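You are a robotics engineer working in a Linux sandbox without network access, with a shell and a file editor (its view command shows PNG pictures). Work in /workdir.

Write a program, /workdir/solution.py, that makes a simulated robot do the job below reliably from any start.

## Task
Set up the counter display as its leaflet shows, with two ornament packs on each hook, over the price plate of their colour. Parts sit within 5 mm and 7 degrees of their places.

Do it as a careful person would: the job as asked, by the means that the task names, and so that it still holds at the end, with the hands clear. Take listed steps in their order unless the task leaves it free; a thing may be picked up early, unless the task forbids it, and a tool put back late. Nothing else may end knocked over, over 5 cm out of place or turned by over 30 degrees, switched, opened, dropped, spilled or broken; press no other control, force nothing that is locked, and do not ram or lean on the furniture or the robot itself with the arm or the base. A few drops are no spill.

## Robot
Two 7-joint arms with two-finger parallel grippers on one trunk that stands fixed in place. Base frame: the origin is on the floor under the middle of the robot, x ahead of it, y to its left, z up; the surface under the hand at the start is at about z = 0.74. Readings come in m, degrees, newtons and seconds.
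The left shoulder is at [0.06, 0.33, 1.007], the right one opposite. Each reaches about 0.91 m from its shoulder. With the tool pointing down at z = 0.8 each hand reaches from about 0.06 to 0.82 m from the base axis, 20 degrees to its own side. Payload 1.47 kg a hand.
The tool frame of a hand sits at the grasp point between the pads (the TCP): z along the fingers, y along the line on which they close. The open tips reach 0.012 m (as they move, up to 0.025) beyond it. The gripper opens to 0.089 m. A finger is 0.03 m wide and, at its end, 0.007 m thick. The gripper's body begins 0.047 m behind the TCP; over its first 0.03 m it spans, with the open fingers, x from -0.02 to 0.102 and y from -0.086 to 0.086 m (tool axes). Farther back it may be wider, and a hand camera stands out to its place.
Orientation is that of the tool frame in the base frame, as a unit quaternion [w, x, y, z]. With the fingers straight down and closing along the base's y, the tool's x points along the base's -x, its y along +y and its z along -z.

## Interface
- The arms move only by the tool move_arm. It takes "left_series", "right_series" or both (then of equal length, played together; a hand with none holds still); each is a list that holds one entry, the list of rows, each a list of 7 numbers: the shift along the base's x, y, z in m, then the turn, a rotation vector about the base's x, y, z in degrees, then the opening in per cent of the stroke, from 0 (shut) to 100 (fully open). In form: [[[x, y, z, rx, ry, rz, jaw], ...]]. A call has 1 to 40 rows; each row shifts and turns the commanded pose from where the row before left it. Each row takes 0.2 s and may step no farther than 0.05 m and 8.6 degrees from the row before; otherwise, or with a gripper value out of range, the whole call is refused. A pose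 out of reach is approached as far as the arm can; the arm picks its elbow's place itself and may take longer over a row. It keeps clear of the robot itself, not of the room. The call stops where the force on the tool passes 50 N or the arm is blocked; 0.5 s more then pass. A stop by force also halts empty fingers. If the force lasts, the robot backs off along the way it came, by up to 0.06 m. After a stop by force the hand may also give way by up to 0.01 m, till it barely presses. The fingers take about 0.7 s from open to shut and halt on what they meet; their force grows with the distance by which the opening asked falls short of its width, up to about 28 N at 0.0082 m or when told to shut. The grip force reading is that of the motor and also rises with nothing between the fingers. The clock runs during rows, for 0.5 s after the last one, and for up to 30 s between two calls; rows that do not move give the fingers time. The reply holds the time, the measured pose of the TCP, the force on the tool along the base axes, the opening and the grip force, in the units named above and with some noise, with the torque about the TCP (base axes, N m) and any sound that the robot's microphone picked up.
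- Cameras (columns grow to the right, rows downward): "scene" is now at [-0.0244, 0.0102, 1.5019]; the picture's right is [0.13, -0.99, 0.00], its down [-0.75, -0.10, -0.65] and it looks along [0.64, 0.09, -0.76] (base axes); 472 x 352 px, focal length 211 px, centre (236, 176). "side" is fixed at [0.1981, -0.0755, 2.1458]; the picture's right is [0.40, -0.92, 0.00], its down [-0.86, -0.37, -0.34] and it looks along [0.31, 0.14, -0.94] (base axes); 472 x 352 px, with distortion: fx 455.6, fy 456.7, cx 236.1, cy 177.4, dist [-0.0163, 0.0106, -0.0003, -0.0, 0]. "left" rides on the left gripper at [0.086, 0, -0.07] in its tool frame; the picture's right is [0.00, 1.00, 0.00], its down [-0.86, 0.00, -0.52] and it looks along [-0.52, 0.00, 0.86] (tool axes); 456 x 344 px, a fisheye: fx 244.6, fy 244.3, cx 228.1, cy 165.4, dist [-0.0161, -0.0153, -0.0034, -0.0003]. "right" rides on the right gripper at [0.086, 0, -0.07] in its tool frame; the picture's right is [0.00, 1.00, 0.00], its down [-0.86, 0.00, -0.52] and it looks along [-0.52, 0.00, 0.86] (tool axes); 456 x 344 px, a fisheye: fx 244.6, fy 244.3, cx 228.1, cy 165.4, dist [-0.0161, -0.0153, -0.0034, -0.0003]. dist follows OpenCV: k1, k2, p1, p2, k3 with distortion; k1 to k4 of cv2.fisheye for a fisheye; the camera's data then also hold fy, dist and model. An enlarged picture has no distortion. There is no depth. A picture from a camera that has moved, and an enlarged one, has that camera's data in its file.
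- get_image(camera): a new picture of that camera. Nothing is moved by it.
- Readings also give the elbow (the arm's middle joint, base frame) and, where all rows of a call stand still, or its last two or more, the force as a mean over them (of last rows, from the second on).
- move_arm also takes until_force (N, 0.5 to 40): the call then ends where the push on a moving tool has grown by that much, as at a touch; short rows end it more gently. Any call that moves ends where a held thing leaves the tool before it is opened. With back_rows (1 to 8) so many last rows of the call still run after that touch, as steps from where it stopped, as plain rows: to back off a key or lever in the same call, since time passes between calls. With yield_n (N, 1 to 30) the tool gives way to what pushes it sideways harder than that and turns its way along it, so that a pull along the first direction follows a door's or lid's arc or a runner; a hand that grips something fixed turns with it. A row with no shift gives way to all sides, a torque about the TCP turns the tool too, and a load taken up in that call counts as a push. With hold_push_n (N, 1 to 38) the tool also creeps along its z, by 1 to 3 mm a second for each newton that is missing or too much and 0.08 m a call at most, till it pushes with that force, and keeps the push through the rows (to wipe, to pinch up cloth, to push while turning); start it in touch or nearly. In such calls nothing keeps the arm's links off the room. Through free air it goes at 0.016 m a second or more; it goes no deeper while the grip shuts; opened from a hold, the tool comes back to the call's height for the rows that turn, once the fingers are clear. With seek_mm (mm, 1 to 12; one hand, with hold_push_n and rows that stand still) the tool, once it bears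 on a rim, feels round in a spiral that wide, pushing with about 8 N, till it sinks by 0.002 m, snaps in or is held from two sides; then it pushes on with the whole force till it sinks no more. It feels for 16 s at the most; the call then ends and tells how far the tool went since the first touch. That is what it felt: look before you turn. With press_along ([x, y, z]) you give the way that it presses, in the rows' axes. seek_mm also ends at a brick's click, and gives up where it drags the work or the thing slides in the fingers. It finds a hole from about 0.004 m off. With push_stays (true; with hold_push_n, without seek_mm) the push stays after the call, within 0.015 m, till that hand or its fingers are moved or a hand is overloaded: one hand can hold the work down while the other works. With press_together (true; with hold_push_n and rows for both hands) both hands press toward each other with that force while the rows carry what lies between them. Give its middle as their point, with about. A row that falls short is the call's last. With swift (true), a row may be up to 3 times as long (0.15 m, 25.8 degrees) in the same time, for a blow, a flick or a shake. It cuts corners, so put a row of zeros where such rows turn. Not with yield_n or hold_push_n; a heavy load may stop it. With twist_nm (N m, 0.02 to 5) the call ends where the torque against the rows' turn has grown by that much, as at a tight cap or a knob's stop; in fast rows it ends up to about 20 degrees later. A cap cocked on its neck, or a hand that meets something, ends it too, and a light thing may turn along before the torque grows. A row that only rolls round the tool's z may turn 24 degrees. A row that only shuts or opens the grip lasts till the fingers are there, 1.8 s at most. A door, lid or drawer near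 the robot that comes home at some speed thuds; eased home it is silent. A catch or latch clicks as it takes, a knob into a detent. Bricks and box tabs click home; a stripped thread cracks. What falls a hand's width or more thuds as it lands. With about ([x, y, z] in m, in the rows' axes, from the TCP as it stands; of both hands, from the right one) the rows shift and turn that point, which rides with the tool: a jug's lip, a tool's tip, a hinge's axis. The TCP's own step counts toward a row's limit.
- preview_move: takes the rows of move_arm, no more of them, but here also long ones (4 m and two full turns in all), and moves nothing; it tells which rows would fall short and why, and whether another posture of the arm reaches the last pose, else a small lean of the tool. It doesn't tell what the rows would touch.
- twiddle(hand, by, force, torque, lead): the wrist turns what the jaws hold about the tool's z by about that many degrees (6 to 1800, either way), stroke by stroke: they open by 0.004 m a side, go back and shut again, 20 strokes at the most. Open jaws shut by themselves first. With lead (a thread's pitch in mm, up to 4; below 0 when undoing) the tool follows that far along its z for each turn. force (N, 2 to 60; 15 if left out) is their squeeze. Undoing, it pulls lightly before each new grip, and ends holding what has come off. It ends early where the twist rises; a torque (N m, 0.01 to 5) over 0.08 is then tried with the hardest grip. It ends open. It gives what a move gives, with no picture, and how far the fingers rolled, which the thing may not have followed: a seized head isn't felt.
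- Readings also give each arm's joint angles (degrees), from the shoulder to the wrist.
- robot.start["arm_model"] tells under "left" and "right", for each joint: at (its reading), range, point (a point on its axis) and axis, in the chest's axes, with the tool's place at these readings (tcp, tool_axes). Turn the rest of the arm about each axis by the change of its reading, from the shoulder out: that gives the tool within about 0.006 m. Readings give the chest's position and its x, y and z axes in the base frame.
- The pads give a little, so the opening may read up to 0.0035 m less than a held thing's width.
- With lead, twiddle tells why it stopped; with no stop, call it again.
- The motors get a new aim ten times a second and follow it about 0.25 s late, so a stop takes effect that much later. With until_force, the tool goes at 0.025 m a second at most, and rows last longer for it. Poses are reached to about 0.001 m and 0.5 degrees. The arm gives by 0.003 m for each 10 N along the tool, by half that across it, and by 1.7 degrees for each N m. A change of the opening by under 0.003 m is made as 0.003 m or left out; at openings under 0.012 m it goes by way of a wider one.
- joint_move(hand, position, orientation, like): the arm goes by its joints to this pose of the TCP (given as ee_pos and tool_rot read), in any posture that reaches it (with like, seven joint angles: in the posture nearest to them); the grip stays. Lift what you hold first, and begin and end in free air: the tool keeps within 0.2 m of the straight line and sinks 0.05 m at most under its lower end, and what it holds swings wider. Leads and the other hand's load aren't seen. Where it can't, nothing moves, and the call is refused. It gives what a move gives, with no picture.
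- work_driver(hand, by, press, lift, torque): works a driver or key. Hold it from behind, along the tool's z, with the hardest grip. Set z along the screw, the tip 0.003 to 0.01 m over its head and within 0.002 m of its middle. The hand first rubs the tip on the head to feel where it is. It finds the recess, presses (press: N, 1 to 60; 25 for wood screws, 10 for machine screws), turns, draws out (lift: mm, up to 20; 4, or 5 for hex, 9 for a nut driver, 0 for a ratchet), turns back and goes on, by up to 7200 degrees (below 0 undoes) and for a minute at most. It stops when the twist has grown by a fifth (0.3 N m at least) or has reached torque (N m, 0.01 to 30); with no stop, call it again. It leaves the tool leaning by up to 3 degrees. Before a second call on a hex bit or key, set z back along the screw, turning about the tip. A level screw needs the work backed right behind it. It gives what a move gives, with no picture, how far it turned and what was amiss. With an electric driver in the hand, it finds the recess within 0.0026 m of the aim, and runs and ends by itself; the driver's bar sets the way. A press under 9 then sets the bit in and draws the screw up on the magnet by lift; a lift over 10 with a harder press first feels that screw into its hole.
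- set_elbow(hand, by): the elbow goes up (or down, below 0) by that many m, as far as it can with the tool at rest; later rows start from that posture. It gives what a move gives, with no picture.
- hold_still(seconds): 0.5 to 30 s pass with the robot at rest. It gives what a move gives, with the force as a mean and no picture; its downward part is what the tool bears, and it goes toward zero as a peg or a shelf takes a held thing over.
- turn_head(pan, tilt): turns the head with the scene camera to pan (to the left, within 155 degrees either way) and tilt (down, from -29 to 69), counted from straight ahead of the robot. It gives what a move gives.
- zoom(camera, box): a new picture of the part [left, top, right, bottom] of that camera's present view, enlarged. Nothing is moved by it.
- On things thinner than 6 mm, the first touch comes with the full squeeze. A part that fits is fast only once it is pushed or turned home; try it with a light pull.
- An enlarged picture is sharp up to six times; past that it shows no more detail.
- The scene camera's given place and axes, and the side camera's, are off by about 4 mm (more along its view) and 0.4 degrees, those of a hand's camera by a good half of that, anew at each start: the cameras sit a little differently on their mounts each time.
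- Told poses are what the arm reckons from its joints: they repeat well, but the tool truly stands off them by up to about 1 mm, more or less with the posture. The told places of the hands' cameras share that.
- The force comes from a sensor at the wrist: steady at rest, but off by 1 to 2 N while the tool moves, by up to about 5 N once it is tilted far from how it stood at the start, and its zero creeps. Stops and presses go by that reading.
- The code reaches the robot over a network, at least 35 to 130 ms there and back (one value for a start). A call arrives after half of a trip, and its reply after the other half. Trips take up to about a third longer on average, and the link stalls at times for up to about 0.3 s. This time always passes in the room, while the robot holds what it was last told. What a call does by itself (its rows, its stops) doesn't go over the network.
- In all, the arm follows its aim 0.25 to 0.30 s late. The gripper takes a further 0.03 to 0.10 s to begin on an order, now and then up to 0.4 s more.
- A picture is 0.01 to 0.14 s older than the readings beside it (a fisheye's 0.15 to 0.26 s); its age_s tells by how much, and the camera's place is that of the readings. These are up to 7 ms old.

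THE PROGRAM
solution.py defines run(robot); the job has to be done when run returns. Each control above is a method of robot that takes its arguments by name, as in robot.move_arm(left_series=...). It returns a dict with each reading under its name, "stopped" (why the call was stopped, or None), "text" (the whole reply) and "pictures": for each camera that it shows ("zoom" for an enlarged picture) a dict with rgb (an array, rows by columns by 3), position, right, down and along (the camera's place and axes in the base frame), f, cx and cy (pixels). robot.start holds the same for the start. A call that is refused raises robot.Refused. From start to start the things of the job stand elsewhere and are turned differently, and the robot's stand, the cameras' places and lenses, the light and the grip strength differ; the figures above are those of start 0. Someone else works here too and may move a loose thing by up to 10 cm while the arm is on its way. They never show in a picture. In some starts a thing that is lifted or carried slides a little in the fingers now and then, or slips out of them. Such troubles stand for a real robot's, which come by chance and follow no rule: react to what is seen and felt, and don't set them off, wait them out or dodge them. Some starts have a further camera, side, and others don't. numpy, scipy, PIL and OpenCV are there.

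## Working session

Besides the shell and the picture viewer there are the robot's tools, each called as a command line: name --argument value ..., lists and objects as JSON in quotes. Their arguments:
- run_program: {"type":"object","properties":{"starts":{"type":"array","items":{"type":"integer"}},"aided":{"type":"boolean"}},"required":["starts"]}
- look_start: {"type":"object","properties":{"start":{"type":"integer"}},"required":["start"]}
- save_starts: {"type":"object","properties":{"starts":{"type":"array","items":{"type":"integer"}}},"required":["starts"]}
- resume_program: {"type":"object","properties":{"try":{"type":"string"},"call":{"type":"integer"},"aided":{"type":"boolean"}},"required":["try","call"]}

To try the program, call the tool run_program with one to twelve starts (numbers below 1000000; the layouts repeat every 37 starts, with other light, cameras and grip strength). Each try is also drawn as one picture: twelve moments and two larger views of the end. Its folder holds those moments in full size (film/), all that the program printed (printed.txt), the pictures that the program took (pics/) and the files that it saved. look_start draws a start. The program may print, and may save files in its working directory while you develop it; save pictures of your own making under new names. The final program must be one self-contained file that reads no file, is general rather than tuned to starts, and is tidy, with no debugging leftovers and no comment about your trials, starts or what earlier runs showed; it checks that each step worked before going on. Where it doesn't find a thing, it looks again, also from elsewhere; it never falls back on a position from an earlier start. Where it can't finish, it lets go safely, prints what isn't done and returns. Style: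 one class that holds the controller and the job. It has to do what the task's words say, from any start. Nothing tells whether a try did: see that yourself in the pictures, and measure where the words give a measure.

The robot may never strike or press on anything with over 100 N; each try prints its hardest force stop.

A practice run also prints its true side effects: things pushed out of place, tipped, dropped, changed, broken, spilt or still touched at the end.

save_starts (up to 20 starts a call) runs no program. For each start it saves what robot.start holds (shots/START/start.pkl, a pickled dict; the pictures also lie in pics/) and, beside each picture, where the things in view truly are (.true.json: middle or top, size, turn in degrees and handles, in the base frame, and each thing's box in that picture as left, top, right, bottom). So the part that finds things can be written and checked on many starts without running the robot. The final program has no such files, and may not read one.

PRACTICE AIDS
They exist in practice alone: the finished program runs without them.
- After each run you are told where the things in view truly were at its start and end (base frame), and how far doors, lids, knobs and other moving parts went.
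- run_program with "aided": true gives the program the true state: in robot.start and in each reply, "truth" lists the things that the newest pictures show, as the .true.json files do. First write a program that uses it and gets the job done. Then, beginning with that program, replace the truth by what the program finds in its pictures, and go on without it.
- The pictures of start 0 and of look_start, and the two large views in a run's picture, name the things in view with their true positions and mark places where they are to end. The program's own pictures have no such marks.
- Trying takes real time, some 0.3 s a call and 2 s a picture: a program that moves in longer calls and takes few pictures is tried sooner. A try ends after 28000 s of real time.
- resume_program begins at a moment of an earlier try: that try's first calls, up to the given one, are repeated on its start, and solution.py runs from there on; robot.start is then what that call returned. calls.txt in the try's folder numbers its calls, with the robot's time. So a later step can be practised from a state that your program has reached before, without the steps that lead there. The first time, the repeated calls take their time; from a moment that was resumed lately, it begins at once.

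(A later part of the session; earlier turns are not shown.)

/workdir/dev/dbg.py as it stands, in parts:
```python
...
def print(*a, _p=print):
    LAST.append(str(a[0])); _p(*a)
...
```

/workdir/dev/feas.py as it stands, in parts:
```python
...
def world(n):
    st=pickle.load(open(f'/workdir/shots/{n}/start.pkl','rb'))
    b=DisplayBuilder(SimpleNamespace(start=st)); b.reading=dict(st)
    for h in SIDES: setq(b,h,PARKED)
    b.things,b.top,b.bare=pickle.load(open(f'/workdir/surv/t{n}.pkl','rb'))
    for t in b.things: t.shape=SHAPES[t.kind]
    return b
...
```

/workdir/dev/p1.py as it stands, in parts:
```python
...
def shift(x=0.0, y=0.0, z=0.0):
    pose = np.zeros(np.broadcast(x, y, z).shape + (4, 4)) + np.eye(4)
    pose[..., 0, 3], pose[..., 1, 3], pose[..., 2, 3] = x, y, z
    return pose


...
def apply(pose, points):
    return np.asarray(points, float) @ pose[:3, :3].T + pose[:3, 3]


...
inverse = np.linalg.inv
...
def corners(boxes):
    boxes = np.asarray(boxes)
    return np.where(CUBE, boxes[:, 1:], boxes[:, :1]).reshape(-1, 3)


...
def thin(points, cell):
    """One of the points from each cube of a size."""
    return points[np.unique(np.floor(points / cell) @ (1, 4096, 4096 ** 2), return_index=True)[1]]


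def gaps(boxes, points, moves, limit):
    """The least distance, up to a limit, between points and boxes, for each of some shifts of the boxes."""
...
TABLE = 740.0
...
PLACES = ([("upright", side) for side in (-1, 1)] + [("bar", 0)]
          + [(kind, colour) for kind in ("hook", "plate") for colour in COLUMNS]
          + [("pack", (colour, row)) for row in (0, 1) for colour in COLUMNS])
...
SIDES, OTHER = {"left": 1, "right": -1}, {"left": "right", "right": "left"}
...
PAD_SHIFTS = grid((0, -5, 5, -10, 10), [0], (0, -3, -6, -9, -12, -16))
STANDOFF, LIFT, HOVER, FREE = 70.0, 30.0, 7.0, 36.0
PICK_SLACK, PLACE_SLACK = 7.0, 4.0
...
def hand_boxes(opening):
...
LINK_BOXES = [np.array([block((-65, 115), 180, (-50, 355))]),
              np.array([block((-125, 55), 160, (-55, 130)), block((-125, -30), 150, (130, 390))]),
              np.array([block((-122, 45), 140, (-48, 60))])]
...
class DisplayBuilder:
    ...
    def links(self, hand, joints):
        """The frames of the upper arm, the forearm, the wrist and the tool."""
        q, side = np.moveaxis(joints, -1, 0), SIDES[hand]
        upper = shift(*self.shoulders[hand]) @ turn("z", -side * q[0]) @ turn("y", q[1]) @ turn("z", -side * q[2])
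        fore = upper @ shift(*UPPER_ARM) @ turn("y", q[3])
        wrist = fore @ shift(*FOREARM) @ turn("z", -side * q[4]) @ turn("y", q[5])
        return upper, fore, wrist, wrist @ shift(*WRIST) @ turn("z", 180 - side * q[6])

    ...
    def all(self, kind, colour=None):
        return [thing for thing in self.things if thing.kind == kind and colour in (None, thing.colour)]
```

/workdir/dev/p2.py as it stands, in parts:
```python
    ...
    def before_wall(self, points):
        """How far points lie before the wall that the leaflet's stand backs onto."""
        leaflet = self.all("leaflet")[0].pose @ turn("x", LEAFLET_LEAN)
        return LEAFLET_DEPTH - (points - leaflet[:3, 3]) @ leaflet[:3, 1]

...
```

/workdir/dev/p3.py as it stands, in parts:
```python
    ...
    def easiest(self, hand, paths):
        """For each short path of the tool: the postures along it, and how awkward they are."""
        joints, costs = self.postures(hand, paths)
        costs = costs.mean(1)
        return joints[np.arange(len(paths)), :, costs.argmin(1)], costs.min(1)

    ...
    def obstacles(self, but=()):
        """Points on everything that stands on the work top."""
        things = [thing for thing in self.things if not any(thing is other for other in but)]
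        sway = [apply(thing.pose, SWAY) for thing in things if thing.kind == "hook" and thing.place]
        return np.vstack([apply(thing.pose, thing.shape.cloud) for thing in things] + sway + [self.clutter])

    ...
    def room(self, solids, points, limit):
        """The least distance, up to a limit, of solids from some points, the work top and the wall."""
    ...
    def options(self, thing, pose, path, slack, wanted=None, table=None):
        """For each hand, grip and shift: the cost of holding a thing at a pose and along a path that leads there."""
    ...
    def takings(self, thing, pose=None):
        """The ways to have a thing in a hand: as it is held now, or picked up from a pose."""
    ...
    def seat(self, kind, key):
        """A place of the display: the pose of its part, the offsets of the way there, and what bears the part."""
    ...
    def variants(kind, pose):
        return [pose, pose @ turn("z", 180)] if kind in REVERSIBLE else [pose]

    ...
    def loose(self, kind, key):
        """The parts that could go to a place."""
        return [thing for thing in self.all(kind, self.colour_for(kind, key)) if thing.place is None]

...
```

```bash
cd /workdir/dev; sed -n 330,600p p4.py; cat dbg.py; cat off.py; cat feas.py
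```

```text
        slide = norm(difference(inverse(load.grip), inverse(load.pose) @ tool))
        if slide > 3.5:
            load.grip = inverse(tool) @ load.pose
        load.pose = tool @ load.grip
        return slide

    def let_go(self, hand):
        self.go(hand, self.tool(hand))
        load, self.loads[hand] = self.loads[hand], None
        self.grip(hand, max(14, load.width + 2 * PLACE_SLACK))
        self.go(hand, self.aims[hand] @ shift(z=-STANDOFF), step=6, until_force=8)

    def stand(self, hand, target):
        """Stand a load on the work top."""
        load = self.loads[hand]
        if not self.bring(hand, target, DESCENT):
            return
        self.find_in_hand(hand, self.watch(hand, [edges_of(load)]))
        tool = target @ inverse(load.grip)
        self.go(hand, shift(z=10) @ tool, step=4, until_force=5)
        self.glide(hand, [shift(z=-3) @ tool], step=1.5, until_force=2.5)
        self.let_go(hand)
        load.pose = target
        self.look_at(hand, load)

    # ------------------------------------------------------------- assembling

    @staticmethod
    def play_of(thing):
        """A thing of the display with the freedom that it has in its place."""
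        pivot, play = PLAY[thing.kind]
        return thing, thing.pose @ shift(z=pivot), play

    @staticmethod
    def joins(load, bearers):
        """Where a load will meet what bears it: for each joint, the edges of both that are nearest."""
        groups, (spots, radius) = (edges_of(load), edges_of(*bearers)), JOINS[load.kind]
        distances = [[norm(group[:, :3] - spot) for group in groups] for spot in apply(load.pose, spots)]
        return [[group[far < far.min() + radius] for group, far in zip(groups, pair)] for pair in distances]

    def built(self):
        """The base and the parts of the display, each set square in its place."""
        parts = [self.holder(*place) for place in PLACES if self.holder(*place)]
        for part in parts:
            part.pose = self.due(part)
        return self.all("base") + parts

    def due(self, thing):
        """The pose that a part of the display should have."""
        return min(self.variants(thing.kind, self.seat(thing.kind, thing.place)[0]),
                   key=lambda pose: norm(difference(pose, thing.pose)))

    def measure(self, hand, bearers, cameras):
        """Measure a load against what is to bear it."""
        load, parts = self.loads[hand], self.built()
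        parts = bearers + [part for part in parts[:4] if not any(part is bearer for bearer in bearers)]
        pictures = [self.photograph(camera, np.vstack(join)[:, :3], 10)
                    for join, camera in product(self.joins(load, bearers), cameras)]
        pictures += [self.photograph(camera, extent_of(load, *bearers), 25) for camera in cameras]
        members = [self.in_hand(hand), *map(self.play_of, parts)]
        shares = self.fit([picture for picture in pictures if picture], members, 6, play=1.0)
        if shares[:1 + len(bearers)].min() < 0.5:
            raise Setback(f"the {load.kind} and its place do not show as they should")
        load.grip = inverse(self.tool(hand)) @ load.pose

    def aim(self, plan, key, offset=(0, 0, 0), dither=np.eye(4)):
        """The pose of the tool that has its load at an offset from its place."""
        kind = plan.thing.kind
        target = self.variants(kind, self.seat(kind, key)[0])[plan.variant]
        return shift(*offset) @ target @ dither @ inverse(plan.thing.grip)

    def insert(self, plan, key, cameras):
        """Feel for the mouth of a seat, in a spiral round where it was seen; tells whether the load went home."""
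        hand, kind, home = plan.hand, plan.thing.kind, self.aim(plan, key)[2, 3]
        depth, phase = DEPTHS[kind], self.chance.uniform(0, 2 * np.pi)
        for attempt in range(PROBES):
            angle = phase + 2.4 * attempt
            x, y, yaw = np.sqrt(attempt) * np.array([np.cos(angle), np.sin(angle), np.sin(3 * angle)]) * FUMBLE[kind]
            tool = self.aim(plan, key, dither=shift(x, y) @ turn("z", yaw))
            self.go(hand, shift(z=depth + 3) @ tool, step=3, until_force=5)
            self.aims[hand] = self.tool(hand)
            heights = [*np.arange(depth + 2.4, max(ENTERED[kind], depth - 7), -0.6), -1.5]
            self.glide(hand, shift(z=np.array(heights)) @ tool, step=1.5, until_force=1.5)
            entered = self.tool(hand)[2, 3] - home < ENTERED[kind]
            if entered and self.push_home(hand, tool, cameras):
                return True
            height = depth + (2 * HOVER if entered or attempt == PROBES - 1 else 4.5)
            self.go(hand, shift(z=home + height - self.tool(hand)[2, 3]) @ self.tool(hand), step=4)
            if entered:
                break
        return False

    def push_home(self, hand, home, cameras):
        """Push a load down its seat until the tool is at a pose, and rock it if it binds; tells whether it went."""
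        load = self.loads[hand]
        if self.tool(hand)[2, 3] > home[2, 3] + 1:
            self.glide(hand, [shift(z=-2) @ home], step=1.0, until_force=7)
        if self.tool(hand)[2, 3] < home[2, 3] + 2:
            return True
        for force in (5, 7, 9):
            spread = force / 5 * np.repeat((0.5, 60 / load.shape.radius), 3) * (1, 1, 0, 1, 1, 1)
            rocking = [load.pose @ twist(six) @ inverse(load.grip) for six in self.chance.normal(0, spread, (16, 6))]
            self.aims[hand] = self.tool(hand)
            self.glide(hand, [*rocking, self.tool(hand)], hold_push_n=force, press_along=[0, 0, -1])
            self.aims[hand] = shift(z=-0.3 * force) @ self.tool(hand)
            if self.find_in_hand(hand, cameras) > 6:
                break
            if load.pose[2, 3] < (home @ load.grip)[2, 3] + 2:
                return True
        return False

    def thread(self, plan, key, cameras):
        """Lead a pack along the rod of its hook; tells whether it went, which it has not if the rod has turned it."""
        hand, stations = plan.hand, [self.aim(plan, key, offset) for offset in self.seat("pack", key)[1]]
        self.aims[hand], threaded = self.tool(hand), False
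        try:
            threaded = (not self.glide(hand, stations[:-1], step=3, until_force=2)
                        and self.find_in_hand(hand, cameras) < 6)
        finally:
            if not threaded:
                passed = norm((self.tool(hand) - stations[0])[:3, 3])
                self.go(hand, *[pose for pose in stations[::-1] if norm((pose - stations[0])[:3, 3]) <= passed], step=3)
        if threaded:
            self.glide(hand, stations[-1:], step=1, until_force=1.5)
        return threaded

    def install(self, plan, key):
        """Try to bring the part that a hand holds into its place, and see that it sits there."""
        hand, thing = plan.hand, plan.thing
        _, path, bearers = self.seat(thing.kind, key)
        if not self.bring(hand, plan.target, path):
            return
        cameras = self.watch(hand, [group for join in self.joins(thing, bearers) for group in join])
        if self.find_in_hand(hand, cameras) > 6:
            return
        self.go(hand, self.aim(plan, key, self.seat(thing.kind, key)[1][0]), step=4, until_force=3)
        self.note(self.robot.hold_still(seconds=0.5))
        self.measure(hand, bearers, cameras)
        if norm(difference(self.tool(hand), self.aim(plan, key, self.seat(thing.kind, key)[1][0]))) > 7:
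            return
        if (self.thread if thing.kind == "pack" else self.insert)(plan, key, cameras):
            thing.place = key
            self.let_go(hand)
            pictures = [self.photograph(camera, extent_of(thing), 20) for camera in cameras]
            pictures = [picture for picture in pictures if picture]
            if not self.check_built(pictures, [thing, *bearers]):
                raise Setback(f"the {thing.kind} has not stayed in its place")
            self.orient(pictures, thing)
            if thing.kind != "pack" and (np.array(self.misfit(thing)) > (4, 7)).any():
                thing.place = None
                raise Setback(f"the {thing.kind} sits askew")

    def misfit(self, thing):
        """How far a part is from its place: the distance of its middle, and the angle."""
        middle = shift(*thing.shape.middle)
        error = difference(self.due(thing) @ middle, thing.pose @ middle)
        return norm(error[:3]), norm(error[3:])

    def check_built(self, pictures, parts):
        """Reopen the places whose parts, among some, no longer show there; tells whether there are none."""
        shares = self.fit(pictures, [self.play_of(part) for part in parts], 6, play=1.0)
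        gone = [part for part, share in zip(parts, shares) if part.place is not None and share < 0.35 and part.seen > 0.3]
        self.forget(*gone)
        return not gone

    def inspect(self):
        """Look the whole display over; tells whether all its parts are there."""
        parts = self.built()
        hand = "left" if parts[0].pose[1, 3] > 0 else "right"
        self.park(OTHER[hand])
        seeing = self.observe(hand, [edges_of(part) for part in parts[1:]], distances=(300, 370))
        pictures = [self.photograph(hand, extent_of(*parts), 20)] if seeing else []
        self.park(hand)
        return self.check_built([*pictures, self.photograph("scene", extent_of(*parts), 20)], parts)

    # --------------------------------------------------------------------- job

    def fill(self, kind, key):
        """Take the next step towards filling a place of the display."""
        held = [load for load in self.loads.values() if load]
        if held and not any(held[0] is part for part in self.loose(kind, key)):
            return self.set_down(held[0])
        takings = [self.takings(part) for part in held or self.loose(kind, key)]
        if not takings:
            raise Setback(f"no {kind} is found")
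        pose, path, _ = self.seat(kind, key)
        plan = min((self.plan(option, pose, path) for option in takings), key=lambda option: option.cost)
        if plan.cost > (20 if held else 9):
            stopover = self.plan_stopover(min(takings, key=lambda option: option.costs.min()), pose, path)
            if stopover.cost < plan.cost:
                return self.move_aside(stopover)
        if np.isinf(plan.cost):
            self.forget(*[] if held else self.loose(kind, key))
            raise Setback(f"there is no way to bring the {kind} to its place")
        if not held:
            self.pick(plan)
        if self.loads[plan.hand]:
            self.install(plan, key)

    def move_aside(self, plan):
        if not self.loads[plan.hand]:
            self.pick(plan)
        if self.loads[plan.hand]:
            self.stand(plan.hand, plan.target)

    def set_down(self, load):
        """Stand a load on any free spot of the work top."""
        for pose in self.free_poses(load):
            plan = self.plan(self.takings(load), pose, DESCENT)
            if np.isfinite(plan.cost):
                return self.move_aside(plan)
        raise Setback(f"there is no free spot for the {load.kind}")

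    def open_places(self):
        return [place for place in PLACES if not self.holder(*place)]

    def step(self):
        """Do the next thing that the job needs; tells whether the job is done."""
        if not self.open_places():
            return self.inspect()
        plan = None if any(self.loads.values()) else self.plan_ahead()
        if plan:
            self.move_aside(plan)
        else:
            self.fill(*self.open_places()[0])
        return False

    def withdraw(self):
        for load in self.loads.values():
            if load:
                self.set_down(load)
        for hand in SIDES:
            self.park(hand)

    def persist(self, action):
        """Try an action a few times; tells whether it worked."""
        for _ in range(3):
            try:
                action()
                return True
            except Setback as setback:
                print(f"Setback: {setback}.")
        return False

    def run(self):
        if not self.persist(self.get_bearings):
            return print("Not done: nothing is set up, as the work place could not be made out.")
        steps, upset, done = Counter(), False, False
        while not done and max(steps.values(), default=0) < TRIES:
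            steps[len(self.open_places())] += 1 + upset
            try:
                if upset:
                    self.take_stock()
                upset, done = False, self.step()
            except Setback as setback:
                print(f"Setback: {setback}.")
                upset = True
        if not self.persist(self.withdraw):
            print("Not done: the hands could not be taken clear.")
        for kind, key in self.open_places():
            print(f"Not done: the {kind} for place {key}.")
        print("The display is set up." if done else "The display is not finished.")


def run(robot):
    DisplayBuilder(robot).run()


import pickle, time, traceback
DROP = {}
np.set_printoptions(suppress=True, precision=2, linewidth=200)
LOG = []
def log(*a):
    LOG.append(' '.join(str(x) for x in a))
    open('log.txt', 'w').write('\n'.join(LOG) + '\n')
def yaw_(T): return np.degrees(np.arctan2(T[1, 0], T[0, 0]))
LAST = []
def print(*a, _p=print):
    LAST.append(str(a[0])); _p(*a)
class Spy:
    def __init__(s, r): s.r = r; s.start = r.start; s.Refused = r.Refused; s.n = s.refused = 0; s.pics = 0; s.times = {}
    def __getattr__(s, name):
        def f(**k):
            t = time.time()
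            try: rep = getattr(s.r, name)(**k)
            except s.r.Refused as e:
                s.n += 1; s.refused += 1; log('  REFUSED', name, str(e)[:150]); raise
            s.times.setdefault(name, []).append(time.time() - t)
            s.n += 1; s.pics += name in ('zoom', 'get_image')
            return rep
        return f
class Debug(DisplayBuilder):
    shot = 0
    def overlay(self, pics, things, tag):
        ims = []
        for p in pics:
            im = cv2.resize(p.image[:, :, ::-1].clip(0, 255).astype('u1'), None, fx=1, fy=1)
            told = p.pose; p.pose = getattr(p, 'fitted', told) if tag != 'search' else told
            for th in things:
                for u in self.outline(p, th.shape, th.pose, self.screens(p, [th]))[1]:
                    cv2.circle(im, tuple(((u - .5) * 16).astype(int)), 8, (255, 0, 255), -1, cv2.LINE_AA, 4)
            ims.append(im); p.pose = told
        if ims:
            h = max(i.shape[0] for i in ims); self.shot += 1
            cv2.imwrite('o%03d_%s.jpg' % (self.shot, tag), np.hstack([np.pad(i, ((0, h - i.shape[0]), (0, 0), (0, 0))) for i in ims]))
    def fit(self, pictures, members, reach, **k):
        before = [m[0].pose for m in members]
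        r = super().fit(pictures, members, reach, **k)
        if not self.quiet:
            self.overlay(pictures, [m[0] for m in members], members[0][0].kind)
            if self.all_fit and len(members) > 3: log('  shares', ' '.join('%s %.2f/%.2f' % (m[0].kind[:2], s, m[0].seen) for m, s in zip(members, r)))
            members = members[:1] if len(members) > 6 else members[:3]
            log('  fit o%d' % self.shot, ' ; '.join('%s %.2f/%.2f %s' % (m[0].kind, s, m[0].seen, np.round(difference(np.eye(4), inverse(b) @ m[0].pose), 1)) for m, s, b in zip(members, r, before)), 'wob', np.round([norm(p.fitted[:3, 3] - p.pose[:3, 3]) for p in pictures], 1))
            if k.get('mounts'): log('  mounts', [(c, difference(np.eye(4), self.mounts[c])) for c in k['mounts']])
        return r
    quiet = False
    def find(self, *a, **k):
        q, self.quiet = self.quiet, True
        try: return super().find(*a, **k)
        finally: self.quiet = q
    def check_loose(self, pictures, things):
        q, self.quiet = self.quiet, True
        try: r = super().check_loose(pictures, things)
        finally: self.quiet = q
        gone = [t for t in things if not any(t is x for x in self.things)]
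        if gone: self.overlay(pictures, things, 'search'); log('  gone o%d' % self.shot, [(t.kind, round(t.seen, 2)) for t in gone])
        return r
    def dump(self, name, pictures, *more):
        pickle.dump((self.state(), [{**{k: v for k, v in vars(p).items() if k != 'maps'}, 'image': p.image.clip(0, 255).astype('u1')} for p in pictures], *more), open('%s%04d.pkl' % (name, self.robot.n), 'wb'))
    def search(self, pictures, entries):
        self.dump('search', pictures)
        old = list(self.things); super().search(pictures, entries); self.overlay(pictures, self.things, 'search')
        log('search o%d' % self.shot, 'missing', self.missing(), 'weak', [(t.kind, np.round(t.pose[:3, 3]), *map(float, t.why[:3])) for t in self.things if not any(t is x for x in old) and (t.why[0] < .68 or len(old) > 5)])
    def suggest(self, *a):
        q, self.quiet = self.quiet, True
        try: return super().suggest(*a)
        finally: self.quiet = q
    def pin_down(self, pictures, thing):
        self.dump('pin', pictures, (thing.kind, thing.colour, thing.pose)); a = middle_of(thing); t = time.process_time()
        q, self.quiet = self.quiet, True
        r = super().pin_down(pictures, thing); self.quiet = q
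        self.overlay(pictures, [thing], 'search'); log('  PIN o%d' % self.shot, thing.kind, np.round(a), '->', np.round(middle_of(thing)), 'up', np.round(thing.pose[2, :3], 2), 'merit %.2f cpu %.0f' % (r, time.process_time() - t))
        return r
    def orient(self, pictures, thing, **k):
        a = thing.pose; super().orient(pictures, thing, **k)
        if norm(difference(a, thing.pose)) > 5 and not self.quiet: log('  ORIENT', thing.kind, np.round(difference(np.eye(4), inverse(a) @ thing.pose)[3:]))
    def check_load(self, hand):
        load = self.loads[hand]
        if load and DROP.get(START) and load.kind == DROP[START][0] and self.swung and self.tool(hand)[2, 3] > 830 and norm((self.tool(hand)[:3, 3] - self.all('base')[0].pose[:3, 3])[:2]) < DROP[START][1]:
            DROP.pop(START); log('  DROP', np.round(self.tool(hand)[:3, 3])); j = self.jaws[hand]; self.grip(hand, load.width + 15); self.robot.hold_still(seconds=1); self.grip(hand, j)
        self.swung = False
        super().check_load(hand)
    swung = False
    def check_built(self, pictures, parts):
        self.all_fit = True
        r = super().check_built(pictures, parts); self.all_fit = False
        log('  misfit', [(t.kind[:2], *np.round(self.misfit(t), 1).tolist()) for t in (parts if len(parts) > 3 else parts[:1]) if t.place is not None and any(t is x for x in self.things)], r)
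        return r
    all_fit = False
    def inspect(self):
        pickle.dump(self.state(), open('state%04d.pkl' % self.robot.n, 'wb'))
        log('== #%d t%.0f inspect' % (self.robot.n, self.reading['time_s'])); return super().inspect()
    def find_in_hand(self, *a):
        r = super().find_in_hand(*a)
        if r > 3.5: log('  SLIDE %.1f' % r)
        return r
    def take_stock(self):
        log('** #%d SETBACK' % self.robot.n, LAST[-1], np.round([self.tool(h)[:3, 3] for h in SIDES]).tolist()); pickle.dump(self.state(), open('upset%04d.pkl' % self.robot.n, 'wb'))
        self.upsets = getattr(self, 'upsets', 0) + 1
        if self.upsets > 5: raise KeyboardInterrupt
        return super().take_stock()
    def push_home(self, hand, home, cameras):
        n = self.robot.n; r = super().push_home(hand, home, cameras)
        if self.robot.n > n + 1: log('  ROCKED', self.robot.n - n, r, round(self.tool(hand)[2, 3] - home[2, 3], 1))
        return r
    def move_aside(self, plan):
        log(' aside', plan.thing.kind, np.round(plan.target[:2, 3])); return super().move_aside(plan)
    def glide(self, hand, poses, **k):
        n = self.robot.n
        r = super().glide(hand, poses, **k)
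        if r and not VERBOSE: log('   #%d stop%s %.1f' % (self.robot.n, k.get('until_force', ''), norm(difference(poses[-1], self.tool(hand))[:3])), '' if 'force on the tool' in r else r[:80])
        if VERBOSE: log('   #%d glide' % self.robot.n, hand[0], 'err', difference(poses[-1], self.tool(hand)), 'F', self.reading[hand + '_contact_force'], str(r)[:60] if r else '')
        return r
    def grip(self, hand, opening):
        super().grip(hand, opening)
        if VERBOSE or opening in (0, 41, 15): log('   #%d grip' % self.robot.n, hand[0], opening, self.opening(hand), self.reading[hand + '_gripper_force'])
    def swing(self, hand, joints):
        self.swung = True; q = self.joints(hand); n = self.robot.refused
        try: super().swing(hand, joints)
        finally:
            if self.robot.refused > n: log('   from', hand[0], np.round(q), 'to', np.round(joints), np.round(self.links(hand, joints)[3][:3, 3]))
        if abs(self.joints(hand) - joints)[[1, 3, 5]].max() > 12: log('   swing off', hand[0], np.round(joints), np.round(self.joints(hand)))
    def state(self):
        d = {k: v for k, v in vars(self).items() if k not in ('robot', 'reading', 'grip_tables', 'lenses', 'debug')}
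        d['last'] = {k: v for k, v in self.reading.items() if k != 'pictures'}
        d['things'] = [{k: v for k, v in vars(t).items() if k != 'shape'} for t in self.things]
        d['loads'] = {h: next((i for i, t in enumerate(self.things) if t is l), None) for h, l in self.loads.items()}
        return d
    def restore(self, d):
        vars(self).update(d)
        self.things = [SimpleNamespace(**t, shape=SHAPES[t['kind']]) for t in d['things']]
        self.loads = {h: None if i is None else self.things[i] for h, i in d['loads'].items()}
    def fill(self, kind, key):
        pickle.dump(self.state(), open('state%04d.pkl' % self.robot.n, 'wb'))
        log('== #%d t%.0f cpu%.0f real%.0f' % (self.robot.n, self.reading['time_s'], time.process_time(), time.time() - T0), kind, key)
        if STOP and (kind, key) == STOP: raise KeyboardInterrupt
        return super().fill(kind, key)
    def pick(self, plan):
        T = plan.thing.pose @ plan.frame
        log(' pick', plan.hand, plan.thing.kind, np.round(plan.thing.pose[:3, 3]), 'w', plan.width, 'tilt %.0f cost %.1f' % (np.degrees(np.arccos(-T[2, 2])), plan.cost), 'tcp', np.round(plan.frame[:3, 3]))
        return super().pick(plan)
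    def get_bearings(self):
        if RESUME:
            import base64, zlib
            self.restore(pickle.loads(zlib.decompress(base64.b64decode(RESUME)))); self.robot.n = RESUME_AT + 3
        else: super().get_bearings()
def run(robot):
    global T0, START
    START = round(robot.start['left_ee_pos'][0] * 1e4)
    T0 = time.time(); spy = Spy(robot)
    if RESUME:
        spy.start = {**robot.start, 'pictures': {c: robot.get_image(camera=c)['pictures'][c] for c in ('scene', 'left', 'right')}}
        if 'arm_model' not in spy.start: spy.start['arm_model'] = ARM_MODEL
    b = Debug(spy)
    try: b.run()
    except KeyboardInterrupt: pass
    except Exception: tb = [l.strip() for l in traceback.format_exc().splitlines() if '~' not in l and '^' not in l]; log('EXC', ' | '.join(tb[-5:])); print(tb[-1])
    log('END #%d pics %d t%.0f cpu%.0f real%.0f' % (spy.n, spy.pics, b.reading['time_s'], time.process_time(), time.time() - T0))
    log({k: (len(v), round(sum(v))) for k, v in spy.times.items()})
    for t in b.things: log('  ', t.kind, t.colour, t.place, np.round(apply(t.pose, t.shape.middle), 1), round(yaw_(t.pose), 1))
    print(LOG[-len(b.things) - 2])
import pickle,os,time,sys
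os.environ['OMP_NUM_THREADS']='1'
exec(''.join(open(f'/workdir/dev/p{i}.py').read() for i in(1,2,3,4)))
np.set_printoptions(suppress=True, precision=2, linewidth=200)
def load(path,n=10):
    st=pickle.load(open(f'/workdir/shots/{n}/start.pkl','rb'))
    b=DisplayBuilder(SimpleNamespace(start=st)); d=pickle.load(open(path,'rb'))
    if isinstance(d,tuple): d=d[0]
    vars(b).update(d); b.things=[SimpleNamespace(**t,shape=SHAPES[t['kind']]) for t in d['things']]
    b.loads={h:None if i is None else b.things[i] for h,i in d['loads'].items()}
    b.reading={**st,**d.get('last',{})}
    return b
def setq(b,hand,q):
    T=b.links(hand,np.array(q,float))[3]; b.reading[hand+'_joint angles']=list(q); b.reading[hand+'_ee_pos']=T[:3,3]/1000
    b.reading[hand+'_tool_rot']=np.roll(Rotation.from_matrix(T[:3,:3]).as_quat(),1)
exec(open('/workdir/dev/off.py').read())
def world(n):
    st=pickle.load(open(f'/workdir/shots/{n}/start.pkl','rb'))
    b=DisplayBuilder(SimpleNamespace(start=st)); b.reading=dict(st)
    for h in SIDES: setq(b,h,PARKED)
    b.things,b.top,b.bare=pickle.load(open(f'/workdir/surv/t{n}.pkl','rb'))
    for t in b.things: t.shape=SHAPES[t.kind]
    return b
def desc(p):
    T=p.target@p.frame
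    return '%s%.0f/%.0f c%.0f'%(p.hand[0],p.width,np.degrees(np.arccos(-T[2,2])),p.cost)
class Done(Exception): pass
if __name__=='__main__':
  for n in map(int,sys.argv[1:]):
    b=world(n); t0=time.time(); out=[]
    def aside(p): out.append('ASIDE-'+p.thing.kind[:2]); p.thing.pose=p.target
    def pick(p): out.append(p.thing.kind[:2]+':'+desc(p)); p.thing.pose=p.target; p.thing.place=cur[1]
    b.move_aside=aside; b.pick=pick
    for i in range(30):
        if not b.open_places(): break
        cur=b.open_places()[0]
        p=b.plan_ahead() if len(b.open_places())>11 else None
        if p: out.append('AHEAD'); aside(p); continue
        try: b.fill(*cur)
        except Setback as e:
            out.append('FAIL '+cur[0]); t=b.loose(*cur)[0]; t.pose=b.seat(*cur)[0]; t.place=cur[1]
    base=b.all('base')[0].pose
    print(n,'%.0fs'%(time.time()-t0),' '.join(out),flush=True)
```

```bash
cd /workdir/dev; ls /workdir/surv | tr '\n' ' '; echo; (timeout 550 python3 feas.py 0 2 4 6 8 10 12 14 16 18 > /tmp/f1.txt 2>&1 &) ; timeout 550 python3 feas.py 1 3 5 7 9 11 13 15 17 19 > /tmp/f2.txt 2>&1; sleep 10; cat /tmp/f1.txt /tmp/f2.txt
```

```text
0.pkl 0.png 1.pkl 1.png 10.pkl 10.png 11.pkl 11.png 12.pkl 12.png 14.pkl 14.png 19.pkl 19.png 2.pkl 2.png 21.pkl 21.png 23.pkl 23.png 31.pkl 31.png 5.pkl 5.png t0.pkl t1.pkl t10.pkl t11.pkl t12.pkl t13.pkl t14.pkl t15.pkl t16.pkl t17.pkl t18.pkl t19.pkl t2.pkl t20.pkl t21.pkl t22.pkl t23.pkl t24.pkl t25.pkl t26.pkl t27.pkl t28.pkl t29.pkl t3.pkl t30.pkl t31.pkl t32.pkl t33.pkl t34.pkl t35.pkl t36.pkl t4.pkl t5.pkl t6.pkl t7.pkl t8.pkl t9.pkl w0.pkl w1.pkl w10.pkl w11.pkl w12.pkl w14.pkl w19.pkl w2.pkl w21.pkl w23.pkl w31.pkl w5.pkl 
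0 30s up:l20/0 c2 up:l20/30 c2 ba:l6/15 c2 ho:l12/0 c3 ho:l12/15 c3 ho:l12/15 c4 pl:l4/30 c4 pl:l4/60 c5 pl:l46/30 c5 pa:l44/0 c2 pa:r44/15 c2 pa:r44/15 c3 pa:r44/60 c7 pa:r44/30 c6 pa:l44/15 c4
2 38s up:l20/0 c2 up:l20/15 c2 ba:l6/0 c2 ho:r12/0 c3 ho:r12/0 c3 ho:l12/15 c3 pl:l4/30 c4 pl:l4/60 c6 pl:l4/15 c4 pa:r44/0 c2 pa:r44/0 c3 pa:r44/0 c2 pa:r44/0 c3 pa:r44/15 c4 pa:r44/15 c5
4 39s AHEAD ASIDE-ho up:l20/0 c2 up:l20/45 c2 ba:r6/0 c2 ho:r12/0 c3 ho:r12/0 c3 ho:r12/15 c3 pl:l4/30 c3 pl:l4/60 c5 pl:r4/15 c4 pa:r44/0 c2 pa:r44/0 c2 pa:r44/0 c2 pa:r44/0 c4 pa:r44/0 c3 pa:r44/0 c3
6 34s up:l20/0 c2 up:l20/45 c2 ba:l6/15 c3 ho:l12/15 c3 ho:l12/30 c4 ho:l16/30 c6 pl:l4/30 c3 pl:l4/60 c5 pl:r4/30 c4 pa:r44/15 c2 pa:r44/15 c2 pa:r44/0 c2 pa:r44/15 c4 pa:l44/15 c4 pa:r44/0 c3
8 30s up:l20/15 c2 up:l20/15 c2 ba:l6/30 c3 ho:l16/15 c6 ho:l12/30 c4 ASIDE-ho ho:r12/15 c3 pl:l4/30 c3 pl:l4/60 c5 pl:l4/15 c3 pa:l44/30 c5 pa:r44/15 c2 pa:l44/15 c3 pa:r44/45 c4 pa:r44/15 c4 pa:r44/0 c3
10 34s up:r20/0 c2 up:r20/15 c2 ba:r6/0 c4 ho:r12/0 c3 ho:l12/0 c3 ho:r12/0 c4 pl:r4/15 c4 pl:l4/60 c5 pl:l4/15 c4 pa:r44/0 c2 pa:l44/15 c2 pa:r44/15 c5 pa:r44/15 c4 pa:r44/30 c7 pa:r44/15 c7
12 32s up:l20/15 c2 up:l20/45 c3 ba:l6/30 c3 ho:l12/15 c3 ho:l12/30 c4 ho:l12/45 c5 pl:l4/30 c3 pl:l4/60 c6 pl:r4/30 c4 pa:l44/0 c2 pa:r44/15 c2 pa:r44/15 c3 pa:r44/15 c4 pa:r44/0 c3 pa:r44/0 c3
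14 26s up:l20/15 c2 up:l20/15 c2 ba:l6/15 c4 ho:l12/0 c3 ho:l12/15 c3 ho:l12/15 c4 pl:l4/30 c3 pl:l46/30 c8 pl:l4/15 c3 pa:l44/0 c2 pa:r44/15 c3 pa:r44/15 c3 pa:r44/15 c5 pa:r44/15 c4 pa:l44/15 c4
16 32s up:l20/15 c2 up:l20/15 c2 ba:r6/15 c2 ho:l12/30 c4 ho:l12/30 c4 ho:l12/30 c6 pl:l4/30 c3 pl:l4/60 c5 pl:l4/15 c3 pa:r44/15 c3 pa:r44/15 c2 pa:r44/0 c2 pa:r44/15 c4 pa:r44/0 c3 pa:r44/0 c3
18 41s AHEAD ASIDE-ho up:l20/0 c2 up:l20/30 c2 ba:l6/15 c2 ho:l12/0 c3 ho:r12/30 c4 ho:r16/15 c5 pl:l4/30 c3 pl:l4/60 c5 pl:r4/30 c4 pa:r44/15 c2 pa:r44/15 c2 pa:r44/0 c2 pa:r44/30 c5 pa:r44/0 c3 pa:r44/0 c3
1 45s AHEAD ASIDE-pa AHEAD ASIDE-pa up:l20/15 c2 up:l20/30 c3 ba:l6/45 c4 ho:l12/45 c5 ho:l12/45 c5 ho:l16/30 c6 pl:l4/30 c3 pl:l46/30 c7 pl:l46/30 c7 pa:l44/15 c3 pa:l44/15 c2 pa:r44/15 c2 pa:r44/60 c4 pa:r44/15 c4 pa:l44/15 c4
3 36s AHEAD ASIDE-ho up:l20/15 c2 up:l20/45 c3 ba:l6/30 c3 ho:l12/15 c3 ho:l16/15 c5 ASIDE-ho ho:l12/45 c4 pl:l4/30 c3 pl:l4/60 c5 pl:r46/30 c7 pa:r44/15 c3 pa:r44/15 c2 pa:r44/15 c3 pa:r44/15 c4 pa:r44/60 c5 pa:r44/15 c4
5 27s up:l20/15 c2 up:l20/30 c3 ba:r6/15 c3 ho:l16/15 c6 ho:l16/15 c6 ASIDE-ho ho:r16/15 c5 pl:l4/30 c3 pl:l46/30 c8 pl:l4/15 c4 pa:l44/15 c3 pa:r44/15 c2 pa:r44/0 c2 pa:r44/30 c5 pa:r44/15 c4 ASIDE-pa pa:r44/0 c3
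7 37s up:l20/0 c2 up:l20/30 c2 ba:l6/0 c2 ho:l12/0 c3 ho:r12/0 c3 ho:r12/15 c4 pl:r4/15 c4 pl:l46/30 c5 pl:r4/15 c4 pa:r44/0 c3 pa:r44/0 c2 pa:r44/0 c2 pa:r44/15 c3 pa:l44/15 c4 pa:r44/15 c4
9 31s up:l20/15 c2 up:l20/15 c2 ba:l6/0 c2 ho:l12/0 c3 ho:l12/0 c3 ho:l12/15 c3 pl:l4/30 c3 pl:l46/30 c9 pl:l4/30 c3 pa:l44/0 c2 pa:l44/0 c2 pa:r44/15 c2 pa:l44/15 c3 pa:l44/15 c4 pa:r44/0 c3
11 30s up:l20/15 c2 up:l20/60 c6 ba:l6/30 c3 ho:l12/15 c3 ho:l12/30 c4 ho:l12/45 c6 pl:l4/30 c3 pl:l46/30 c7 pl:l46/30 c7 pa:r44/15 c3 pa:r44/15 c2 pa:r44/15 c3 pa:r44/15 c4 ASIDE-pa pa:l44/15 c4 pa:r44/15 c4
13 35s up:l20/0 c2 up:l20/30 c2 ba:l6/0 c2 ho:l12/0 c3 ho:r12/0 c3 ho:r16/15 c5 pl:l4/30 c4 pl:l4/60 c5 pl:r4/15 c4 pa:r44/0 c2 pa:r44/0 c2 pa:r44/0 c2 pa:r44/0 c3 pa:r44/15 c3 pa:l44/15 c4
15 32s up:l20/0 c2 up:l20/45 c2 ba:l6/15 c3 ho:l12/15 c3 ho:l12/15 c4 ASIDE-ho ho:r12/0 c4 pl:l4/30 c3 pl:l4/60 c6 pl:r4/15 c4 pa:l44/0 c2 pa:r44/0 c2 pa:r44/0 c2 pa:r44/30 c6 pa:r44/0 c3 pa:r44/0 c3
17 32s up:l20/0 c2 up:l20/30 c2 ba:r6/15 c2 ho:l12/0 c3 ho:l12/0 c3 ho:l12/15 c5 pl:l4/30 c3 pl:l4/60 c5 pl:l4/30 c3 pa:l44/0 c2 pa:r44/15 c2 pa:l44/0 c2 pa:r44/30 c5 pa:r44/0 c3 pa:r44/0 c3
Traceback (most recent call last):
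  File "/workdir/dev/feas.py", line 24, in <module>
    try: b.fill(*cur)
         ~~~~~~^^^^^^
  File "<string>", line 1756, in fill
Setback: there is no way to bring the plate to its place

During handling of the above exception, another exception occurred:

Traceback (most recent call last):
  File "/workdir/dev/feas.py", line 26, in <module>
    out.append('FAIL '+cur[0]); t=b.loose(*cur)[0]; t.pose=b.seat(*cur)[0]; t.place=cur[1]
                                  ~~~~~~~~~~~~~^^^
IndexError: list index out of range
```

```bash
cd /workdir/dev; sed -i 's/    b.move_aside=aside; b.pick=pick/    b.move_aside=aside; b.pick=pick; b.forget=lambda *a: None/' feas.py; sed -i "s/out.append('FAIL '+cur\[0\])/out.append('FAIL '+str(cur))/" feas.py; (timeout 550 python3 feas.py 20 22 24 26 28 30 32 34 36 > /tmp/f1.txt 2>&1 &) ; timeout 550 python3 feas.py 19 21 23 25 27 29 31 33 35 > /tmp/f2.txt 2>&1; sleep 10; cat /tmp/f1.txt /tmp/f2.txt | sed -E 's/up:[^ ]+ c[0-9]+ //g'
```

```text
20 32s ba:l6/30 c3 ho:l12/15 c3 ho:l12/30 c4 ho:r16/15 c5 pl:l4/30 c3 pl:l4/60 c5 pl:r4/30 c3 pa:l44/0 c2 pa:r44/15 c2 pa:r44/0 c2 pa:r44/15 c4 pa:r44/0 c3 pa:r44/0 c3
22 41s AHEAD ASIDE-pa ba:l6/30 c3 ho:l12/30 c4 ho:l16/15 c6 ASIDE-ho ho:r12/30 c4 pl:l4/30 c3 pl:l46/30 c7 pl:r4/30 c4 pa:l44/15 c3 pa:r44/15 c2 pa:r44/15 c3 pa:r44/15 c4 pa:r44/15 c4 pa:r44/0 c3
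24 31s ba:l6/60 c6 ho:l12/60 c5 ho:l16/30 c6 ASIDE-ho ho:r16/15 c6 pl:l4/30 c3 pl:l4/60 c5 pl:r4/30 c4 pa:r44/30 c4 pa:r44/15 c2 pa:r44/15 c3 pa:r44/15 c4 pa:r44/15 c4 ASIDE-pa pa:r44/15 c4
26 37s ba:r6/15 c2 ho:r12/0 c3 ho:r12/0 c3 ho:r12/0 c3 pl:l4/30 c4 pl:l4/60 c6 pl:r4/15 c4 pa:l44/0 c2 pa:r44/15 c4 pa:r44/0 c2 pa:r44/0 c4 pa:r44/30 c5 pa:r44/0 c3
28 37s ba:r6/15 c2 ho:l12/15 c3 ho:r12/0 c3 ho:l12/30 c4 pl:r4/30 c3 pl:l4/60 c5 pl:r4/30 c4 pa:l44/0 c2 pa:r44/0 c2 pa:r44/15 c3 pa:r44/0 c3 pa:r44/0 c3 pa:r44/0 c4
30 38s ba:l6/15 c2 ho:r12/0 c3 ho:l12/15 c3 ho:r12/0 c3 pl:l4/30 c3 pl:l4/60 c5 pl:r4/15 c4 pa:l44/0 c2 pa:r44/15 c2 pa:r44/0 c2 pa:r44/30 c6 pa:r44/15 c3 pa:r44/15 c4
32 34s ba:l6/15 c2 ho:l12/15 c3 ho:l12/15 c3 ho:l12/15 c6 pl:l4/30 c3 pl:l4/60 c5 pl:l46/30 c5 pa:r44/15 c2 pa:r44/0 c2 pa:r44/0 c3 pa:r44/0 c3 pa:r44/0 c3 ASIDE-pa pa:r44/0 c3
34 34s ba:l6/15 c3 ho:l12/15 c3 ho:l12/15 c4 ho:l12/30 c5 pl:l4/30 c4 pl:l4/60 c6 pl:r4/30 c4 pa:r44/15 c3 pa:l44/15 c2 pa:r44/0 c3 pa:r44/0 c3 pa:r44/0 c3 pa:r44/0 c3
36 31s ba:l6/15 c3 ho:l12/15 c3 ho:l16/15 c5 ho:l16/15 c6 pl:l4/30 c3 pl:l4/60 c5 pl:l4/15 c4 pa:r44/30 c4 pa:r44/15 c2 pa:r44/15 c3 pa:r44/60 c7 pa:r44/15 c4 pa:r44/30 c5
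19 48s ba:l6/0 c2 ho:r12/0 c3 ho:l12/0 c3 ho:l12/15 c3 pl:r4/30 c5 FAIL ('plate', 'red') pl:l4/30 c3 pa:r44/0 c2 pa:r44/15 c5 pa:r44/15 c7 pa:r44/0 c3 pa:r44/15 c3 pa:r44/15 c4
21 53s ba:r6/0 c3 ho:l12/0 c3 ho:l12/0 c3 ho:l12/0 c3 ASIDE-pl pl:r4/30 c3 FAIL ('plate', 'red') pl:l4/30 c3 pa:r44/0 c3 pa:r44/15 c5 pa:r44/15 c7 ASIDE-pa pa:r44/0 c3 pa:r44/15 c3 pa:r44/15 c4
23 34s ba:r6/30 c3 ho:l12/15 c4 ho:l12/15 c4 ho:l12/45 c6 pl:l4/30 c3 pl:l4/60 c5 pl:l4/30 c3 pa:l44/15 c3 pa:r44/15 c2 pa:r44/15 c2 pa:r44/60 c4 pa:l44/0 c3 pa:r44/0 c3
25 35s ba:r6/15 c2 ho:r12/30 c4 ho:l12/15 c4 ASIDE-ho ho:r12/0 c3 pl:l4/30 c3 pl:l4/60 c5 pl:l4/30 c3 pa:l44/0 c2 pa:r44/15 c2 pa:r44/0 c2 pa:r44/15 c4 pa:r44/0 c3 pa:r44/0 c3
27 31s ba:r6/0 c2 ho:l12/15 c3 ho:r12/0 c3 ASIDE-ho ho:r12/0 c3 pl:l4/30 c3 pl:l4/60 c5 pl:r4/15 c4 pa:r44/15 c2 pa:r44/0 c2 pa:r44/0 c2 pa:r44/0 c4 pa:r44/0 c3 pa:r44/15 c3
29 31s ba:l6/15 c3 ho:l12/15 c3 ho:l12/30 c3 ho:r12/15 c3 pl:l4/30 c3 pl:l4/60 c5 pl:r4/30 c4 pa:r44/15 c2 pa:l44/15 c2 pa:r44/0 c2 pa:r44/15 c4 pa:r44/0 c3 pa:r44/0 c3
31 36s AHEAD ASIDE-pa ba:r6/15 c3 ho:l12/15 c3 ho:l12/15 c3 ho:l12/30 c4 pl:l4/30 c3 pl:l4/60 c8 pl:l4/15 c4 pa:l44/0 c2 pa:r44/15 c2 pa:r44/0 c2 pa:r44/15 c4 pa:r44/0 c3 pa:r44/0 c3
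33 41s AHEAD ASIDE-pa ba:l6/15 c2 ho:l12/0 c3 ho:l12/15 c3 ho:r12/15 c4 pl:l4/30 c3 pl:l46/30 c8 pl:l4/30 c3 pa:l44/0 c2 pa:l44/0 c2 pa:r44/15 c2 pa:l44/0 c3 pa:r44/15 c4 pa:r44/0 c3
35 32s ba:r6/30 c3 ho:l12/45 c5 ho:r12/45 c5 ho:r16/15 c5 pl:l4/30 c3 pl:l4/60 c5 pl:r46/45 c7 pa:r44/15 c3 pa:r44/15 c2 pa:r44/0 c2 pa:r44/15 c4 pa:r44/15 c4 pa:r44/0 c3
```

```bash
cd /workdir/dev; cat > t_red.py <<'E'
exec(open('/workdir/dev/feas.py').read().split("if __name__")[0])
for n in map(int,sys.argv[1:]):
    b=world(n)
    for kind,key in PLACES[:7]:
        t=b.loose(kind,key)[0]; t.pose=b.seat(kind,key)[0]; t.place=key
    base=b.all('base')[0].pose; print(n,'base',base[:3,3],np.degrees(np.arctan2(base[1,0],base[0,0])), 'wall', b.before_wall(apply(base,[(0,-55,0)])))
    pose,path,_=b.seat('plate','red'); th=b.loose('plate','red')[0]; tab=b.grip_tables['plate']
    S0=SWAY
    for name,S in (('sway',S0),('none',S0[:0])):
        SWAY=S
        tk=b.takings(th)
        for v,tg in enumerate(b.variants('plate',pose)[:2]):
            c=b.options(th,tg,path,PLACE_SLACK)
            for h,row in zip(*np.nonzero(np.isfinite(c).any(2))):
                T=tg@tab.frames[row]; loc=inverse(base)@T
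                print(name,v,'lr'[h],tab.widths[row],'z',np.round(loc[:3,2],2),'x',np.round(loc[:3,0],2),'tcp',np.round(tab.frames[row][:3,3]),'c %.1f'%c[h,row].min(),'pick+ %.1f'%(c+tk.costs)[h,row].min())
    SWAY=S0
E
python3 t_red.py 19 21 | head -70
```

```text
19 base [651. -12. 740.] 87.0 wall [231.5]
none 0 l 4 z [-0.26 -0.   -0.97] x [-0.97  0.    0.26] tcp [15.  0. 32.] c 6.3 pick+ 8.0
none 0 l 4 z [-0.26 -0.   -0.97] x [ 0.97  0.   -0.26] tcp [15.  0. 32.] c 6.3 pick+ inf
none 0 r 4 z [ 0.26 -0.   -0.97] x [-0.97  0.   -0.26] tcp [-15.   0.  32.] c 5.9 pick+ inf
none 0 r 4 z [ 0.26 -0.   -0.97] x [0.97 0.   0.26] tcp [-15.   0.  32.] c 5.9 pick+ inf
none 1 l 4 z [-0.26  0.   -0.97] x [ 0.97 -0.   -0.26] tcp [-15.   0.  32.] c 6.3 pick+ 8.0
none 1 l 4 z [-0.26  0.   -0.97] x [-0.97  0.    0.26] tcp [-15.   0.  32.] c 6.3 pick+ 8.0
none 1 r 4 z [ 0.26 -0.   -0.97] x [ 0.97 -0.    0.26] tcp [15.  0. 32.] c 5.9 pick+ inf
none 1 r 4 z [ 0.26 -0.   -0.97] x [-0.97  0.   -0.26] tcp [15.  0. 32.] c 5.9 pick+ inf
21 base [635.  26. 740.] 93.0 wall [294.91]
none 0 l 4 z [-0.26 -0.   -0.97] x [-0.97 -0.    0.26] tcp [15.  0. 32.] c 5.5 pick+ 6.9
none 0 l 4 z [-0.26 -0.   -0.97] x [ 0.97  0.   -0.26] tcp [15.  0. 32.] c 5.5 pick+ 6.9
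none 0 r 4 z [ 0.26  0.   -0.97] x [-0.97 -0.   -0.26] tcp [-15.   0.  32.] c 5.7 pick+ inf
none 0 r 4 z [ 0.26  0.   -0.97] x [0.97 0.   0.26] tcp [-15.   0.  32.] c 5.7 pick+ inf
none 1 l 4 z [-0.26  0.   -0.97] x [ 0.97 -0.   -0.26] tcp [-15.   0.  32.] c 5.5 pick+ 6.9
none 1 l 4 z [-0.26  0.   -0.97] x [-0.97 -0.    0.26] tcp [-15.   0.  32.] c 5.5 pick+ 6.9
none 1 r 4 z [ 0.26 -0.   -0.97] x [ 0.97 -0.    0.26] tcp [15.  0. 32.] c 5.7 pick+ inf
none 1 r 4 z [ 0.26 -0.   -0.97] x [-0.97 -0.   -0.26] tcp [15.  0. 32.] c 5.7 pick+ inf
```

```bash
cd /workdir/dev; cat > t_red2.py <<'E'
exec(open('/workdir/dev/feas.py').read().split("if __name__")[0])
for n in map(int,sys.argv[1:]):
    b=world(n)
    for kind,key in PLACES[:7]:
        t=b.loose(kind,key)[0]; t.pose=b.seat(kind,key)[0]; t.place=key
    base=b.all('base')[0].pose
    pose,path,_=b.seat('plate','red'); th=b.loose('plate','red')[0]; tab=b.grip_tables['plate']
    pts=b.obstacles([th]); rough=thin(pts,16)
    for row,fr in enumerate(tab.frames):
        T=pose@fr
        if T[2,2]>0.1 or not np.isfinite(tab.costs[row]).any(): continue
        loc=inverse(base)@T
        if tab.widths[row]==4 and abs(fr[0,3]-12*np.sign(-loc[0,2]))>9: continue
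        out=[]
        for hand in SIDES:
            paths=np.stack([T,shift(*path[0])@T,T@shift(z=-STANDOFF)])[None]
            j,c=b.easiest(hand,paths)
            r=b.room(list(zip(b.links(hand,j[0,0])[1:3],LINK_BOXES[1:])),rough,40) if np.isfinite(c[0]) else -1
            out.append('%s c%.1f arm%.0f'%(hand[0],c[0],r))
        shut=hand_boxes(tab.widths[row]); local=apply(inverse(T),pts)
        g=np.min([gaps(shut,local-s@T[:3,:3],PAD_SHIFTS,15) for s in path],0); g[~np.isfinite(tab.costs[row])]=-1
        tb=(apply(T,corners(shut))[:,2].min()-TABLE+PAD_SHIFTS@T[2,:3]); g=np.minimum(g,tb)
        if g.max()>1: print(n,tab.widths[row],'z',np.round(loc[:3,2],2),'x',np.round(loc[:3,0],2),np.round(fr[:3,3]),out,'gap %.1f'%g.max())
E
python3 t_red2.py 19 | head -70; ls /workdir/v | head -50
```

```text
19 4 z [ 0.87 -0.   -0.5 ] x [0.5  0.   0.87] [-11.   0.  26.] ['l cinf arm-1', 'r c0.4 arm0'] gap 3.3
19 4 z [-0.87  0.   -0.5 ] x [-0.5   0.    0.87] [11.  0. 26.] ['l c0.4 arm0', 'r cinf arm-1'] gap 3.3
a.png
b.png
c.png
d.png
s0.png
s1.png
s10.png
s11.png
s12.png
s14.png
s19.png
s2.png
s21.png
s23.png
s31.png
s5.png
side0.png
side12.png
side24.png
side36.png
```

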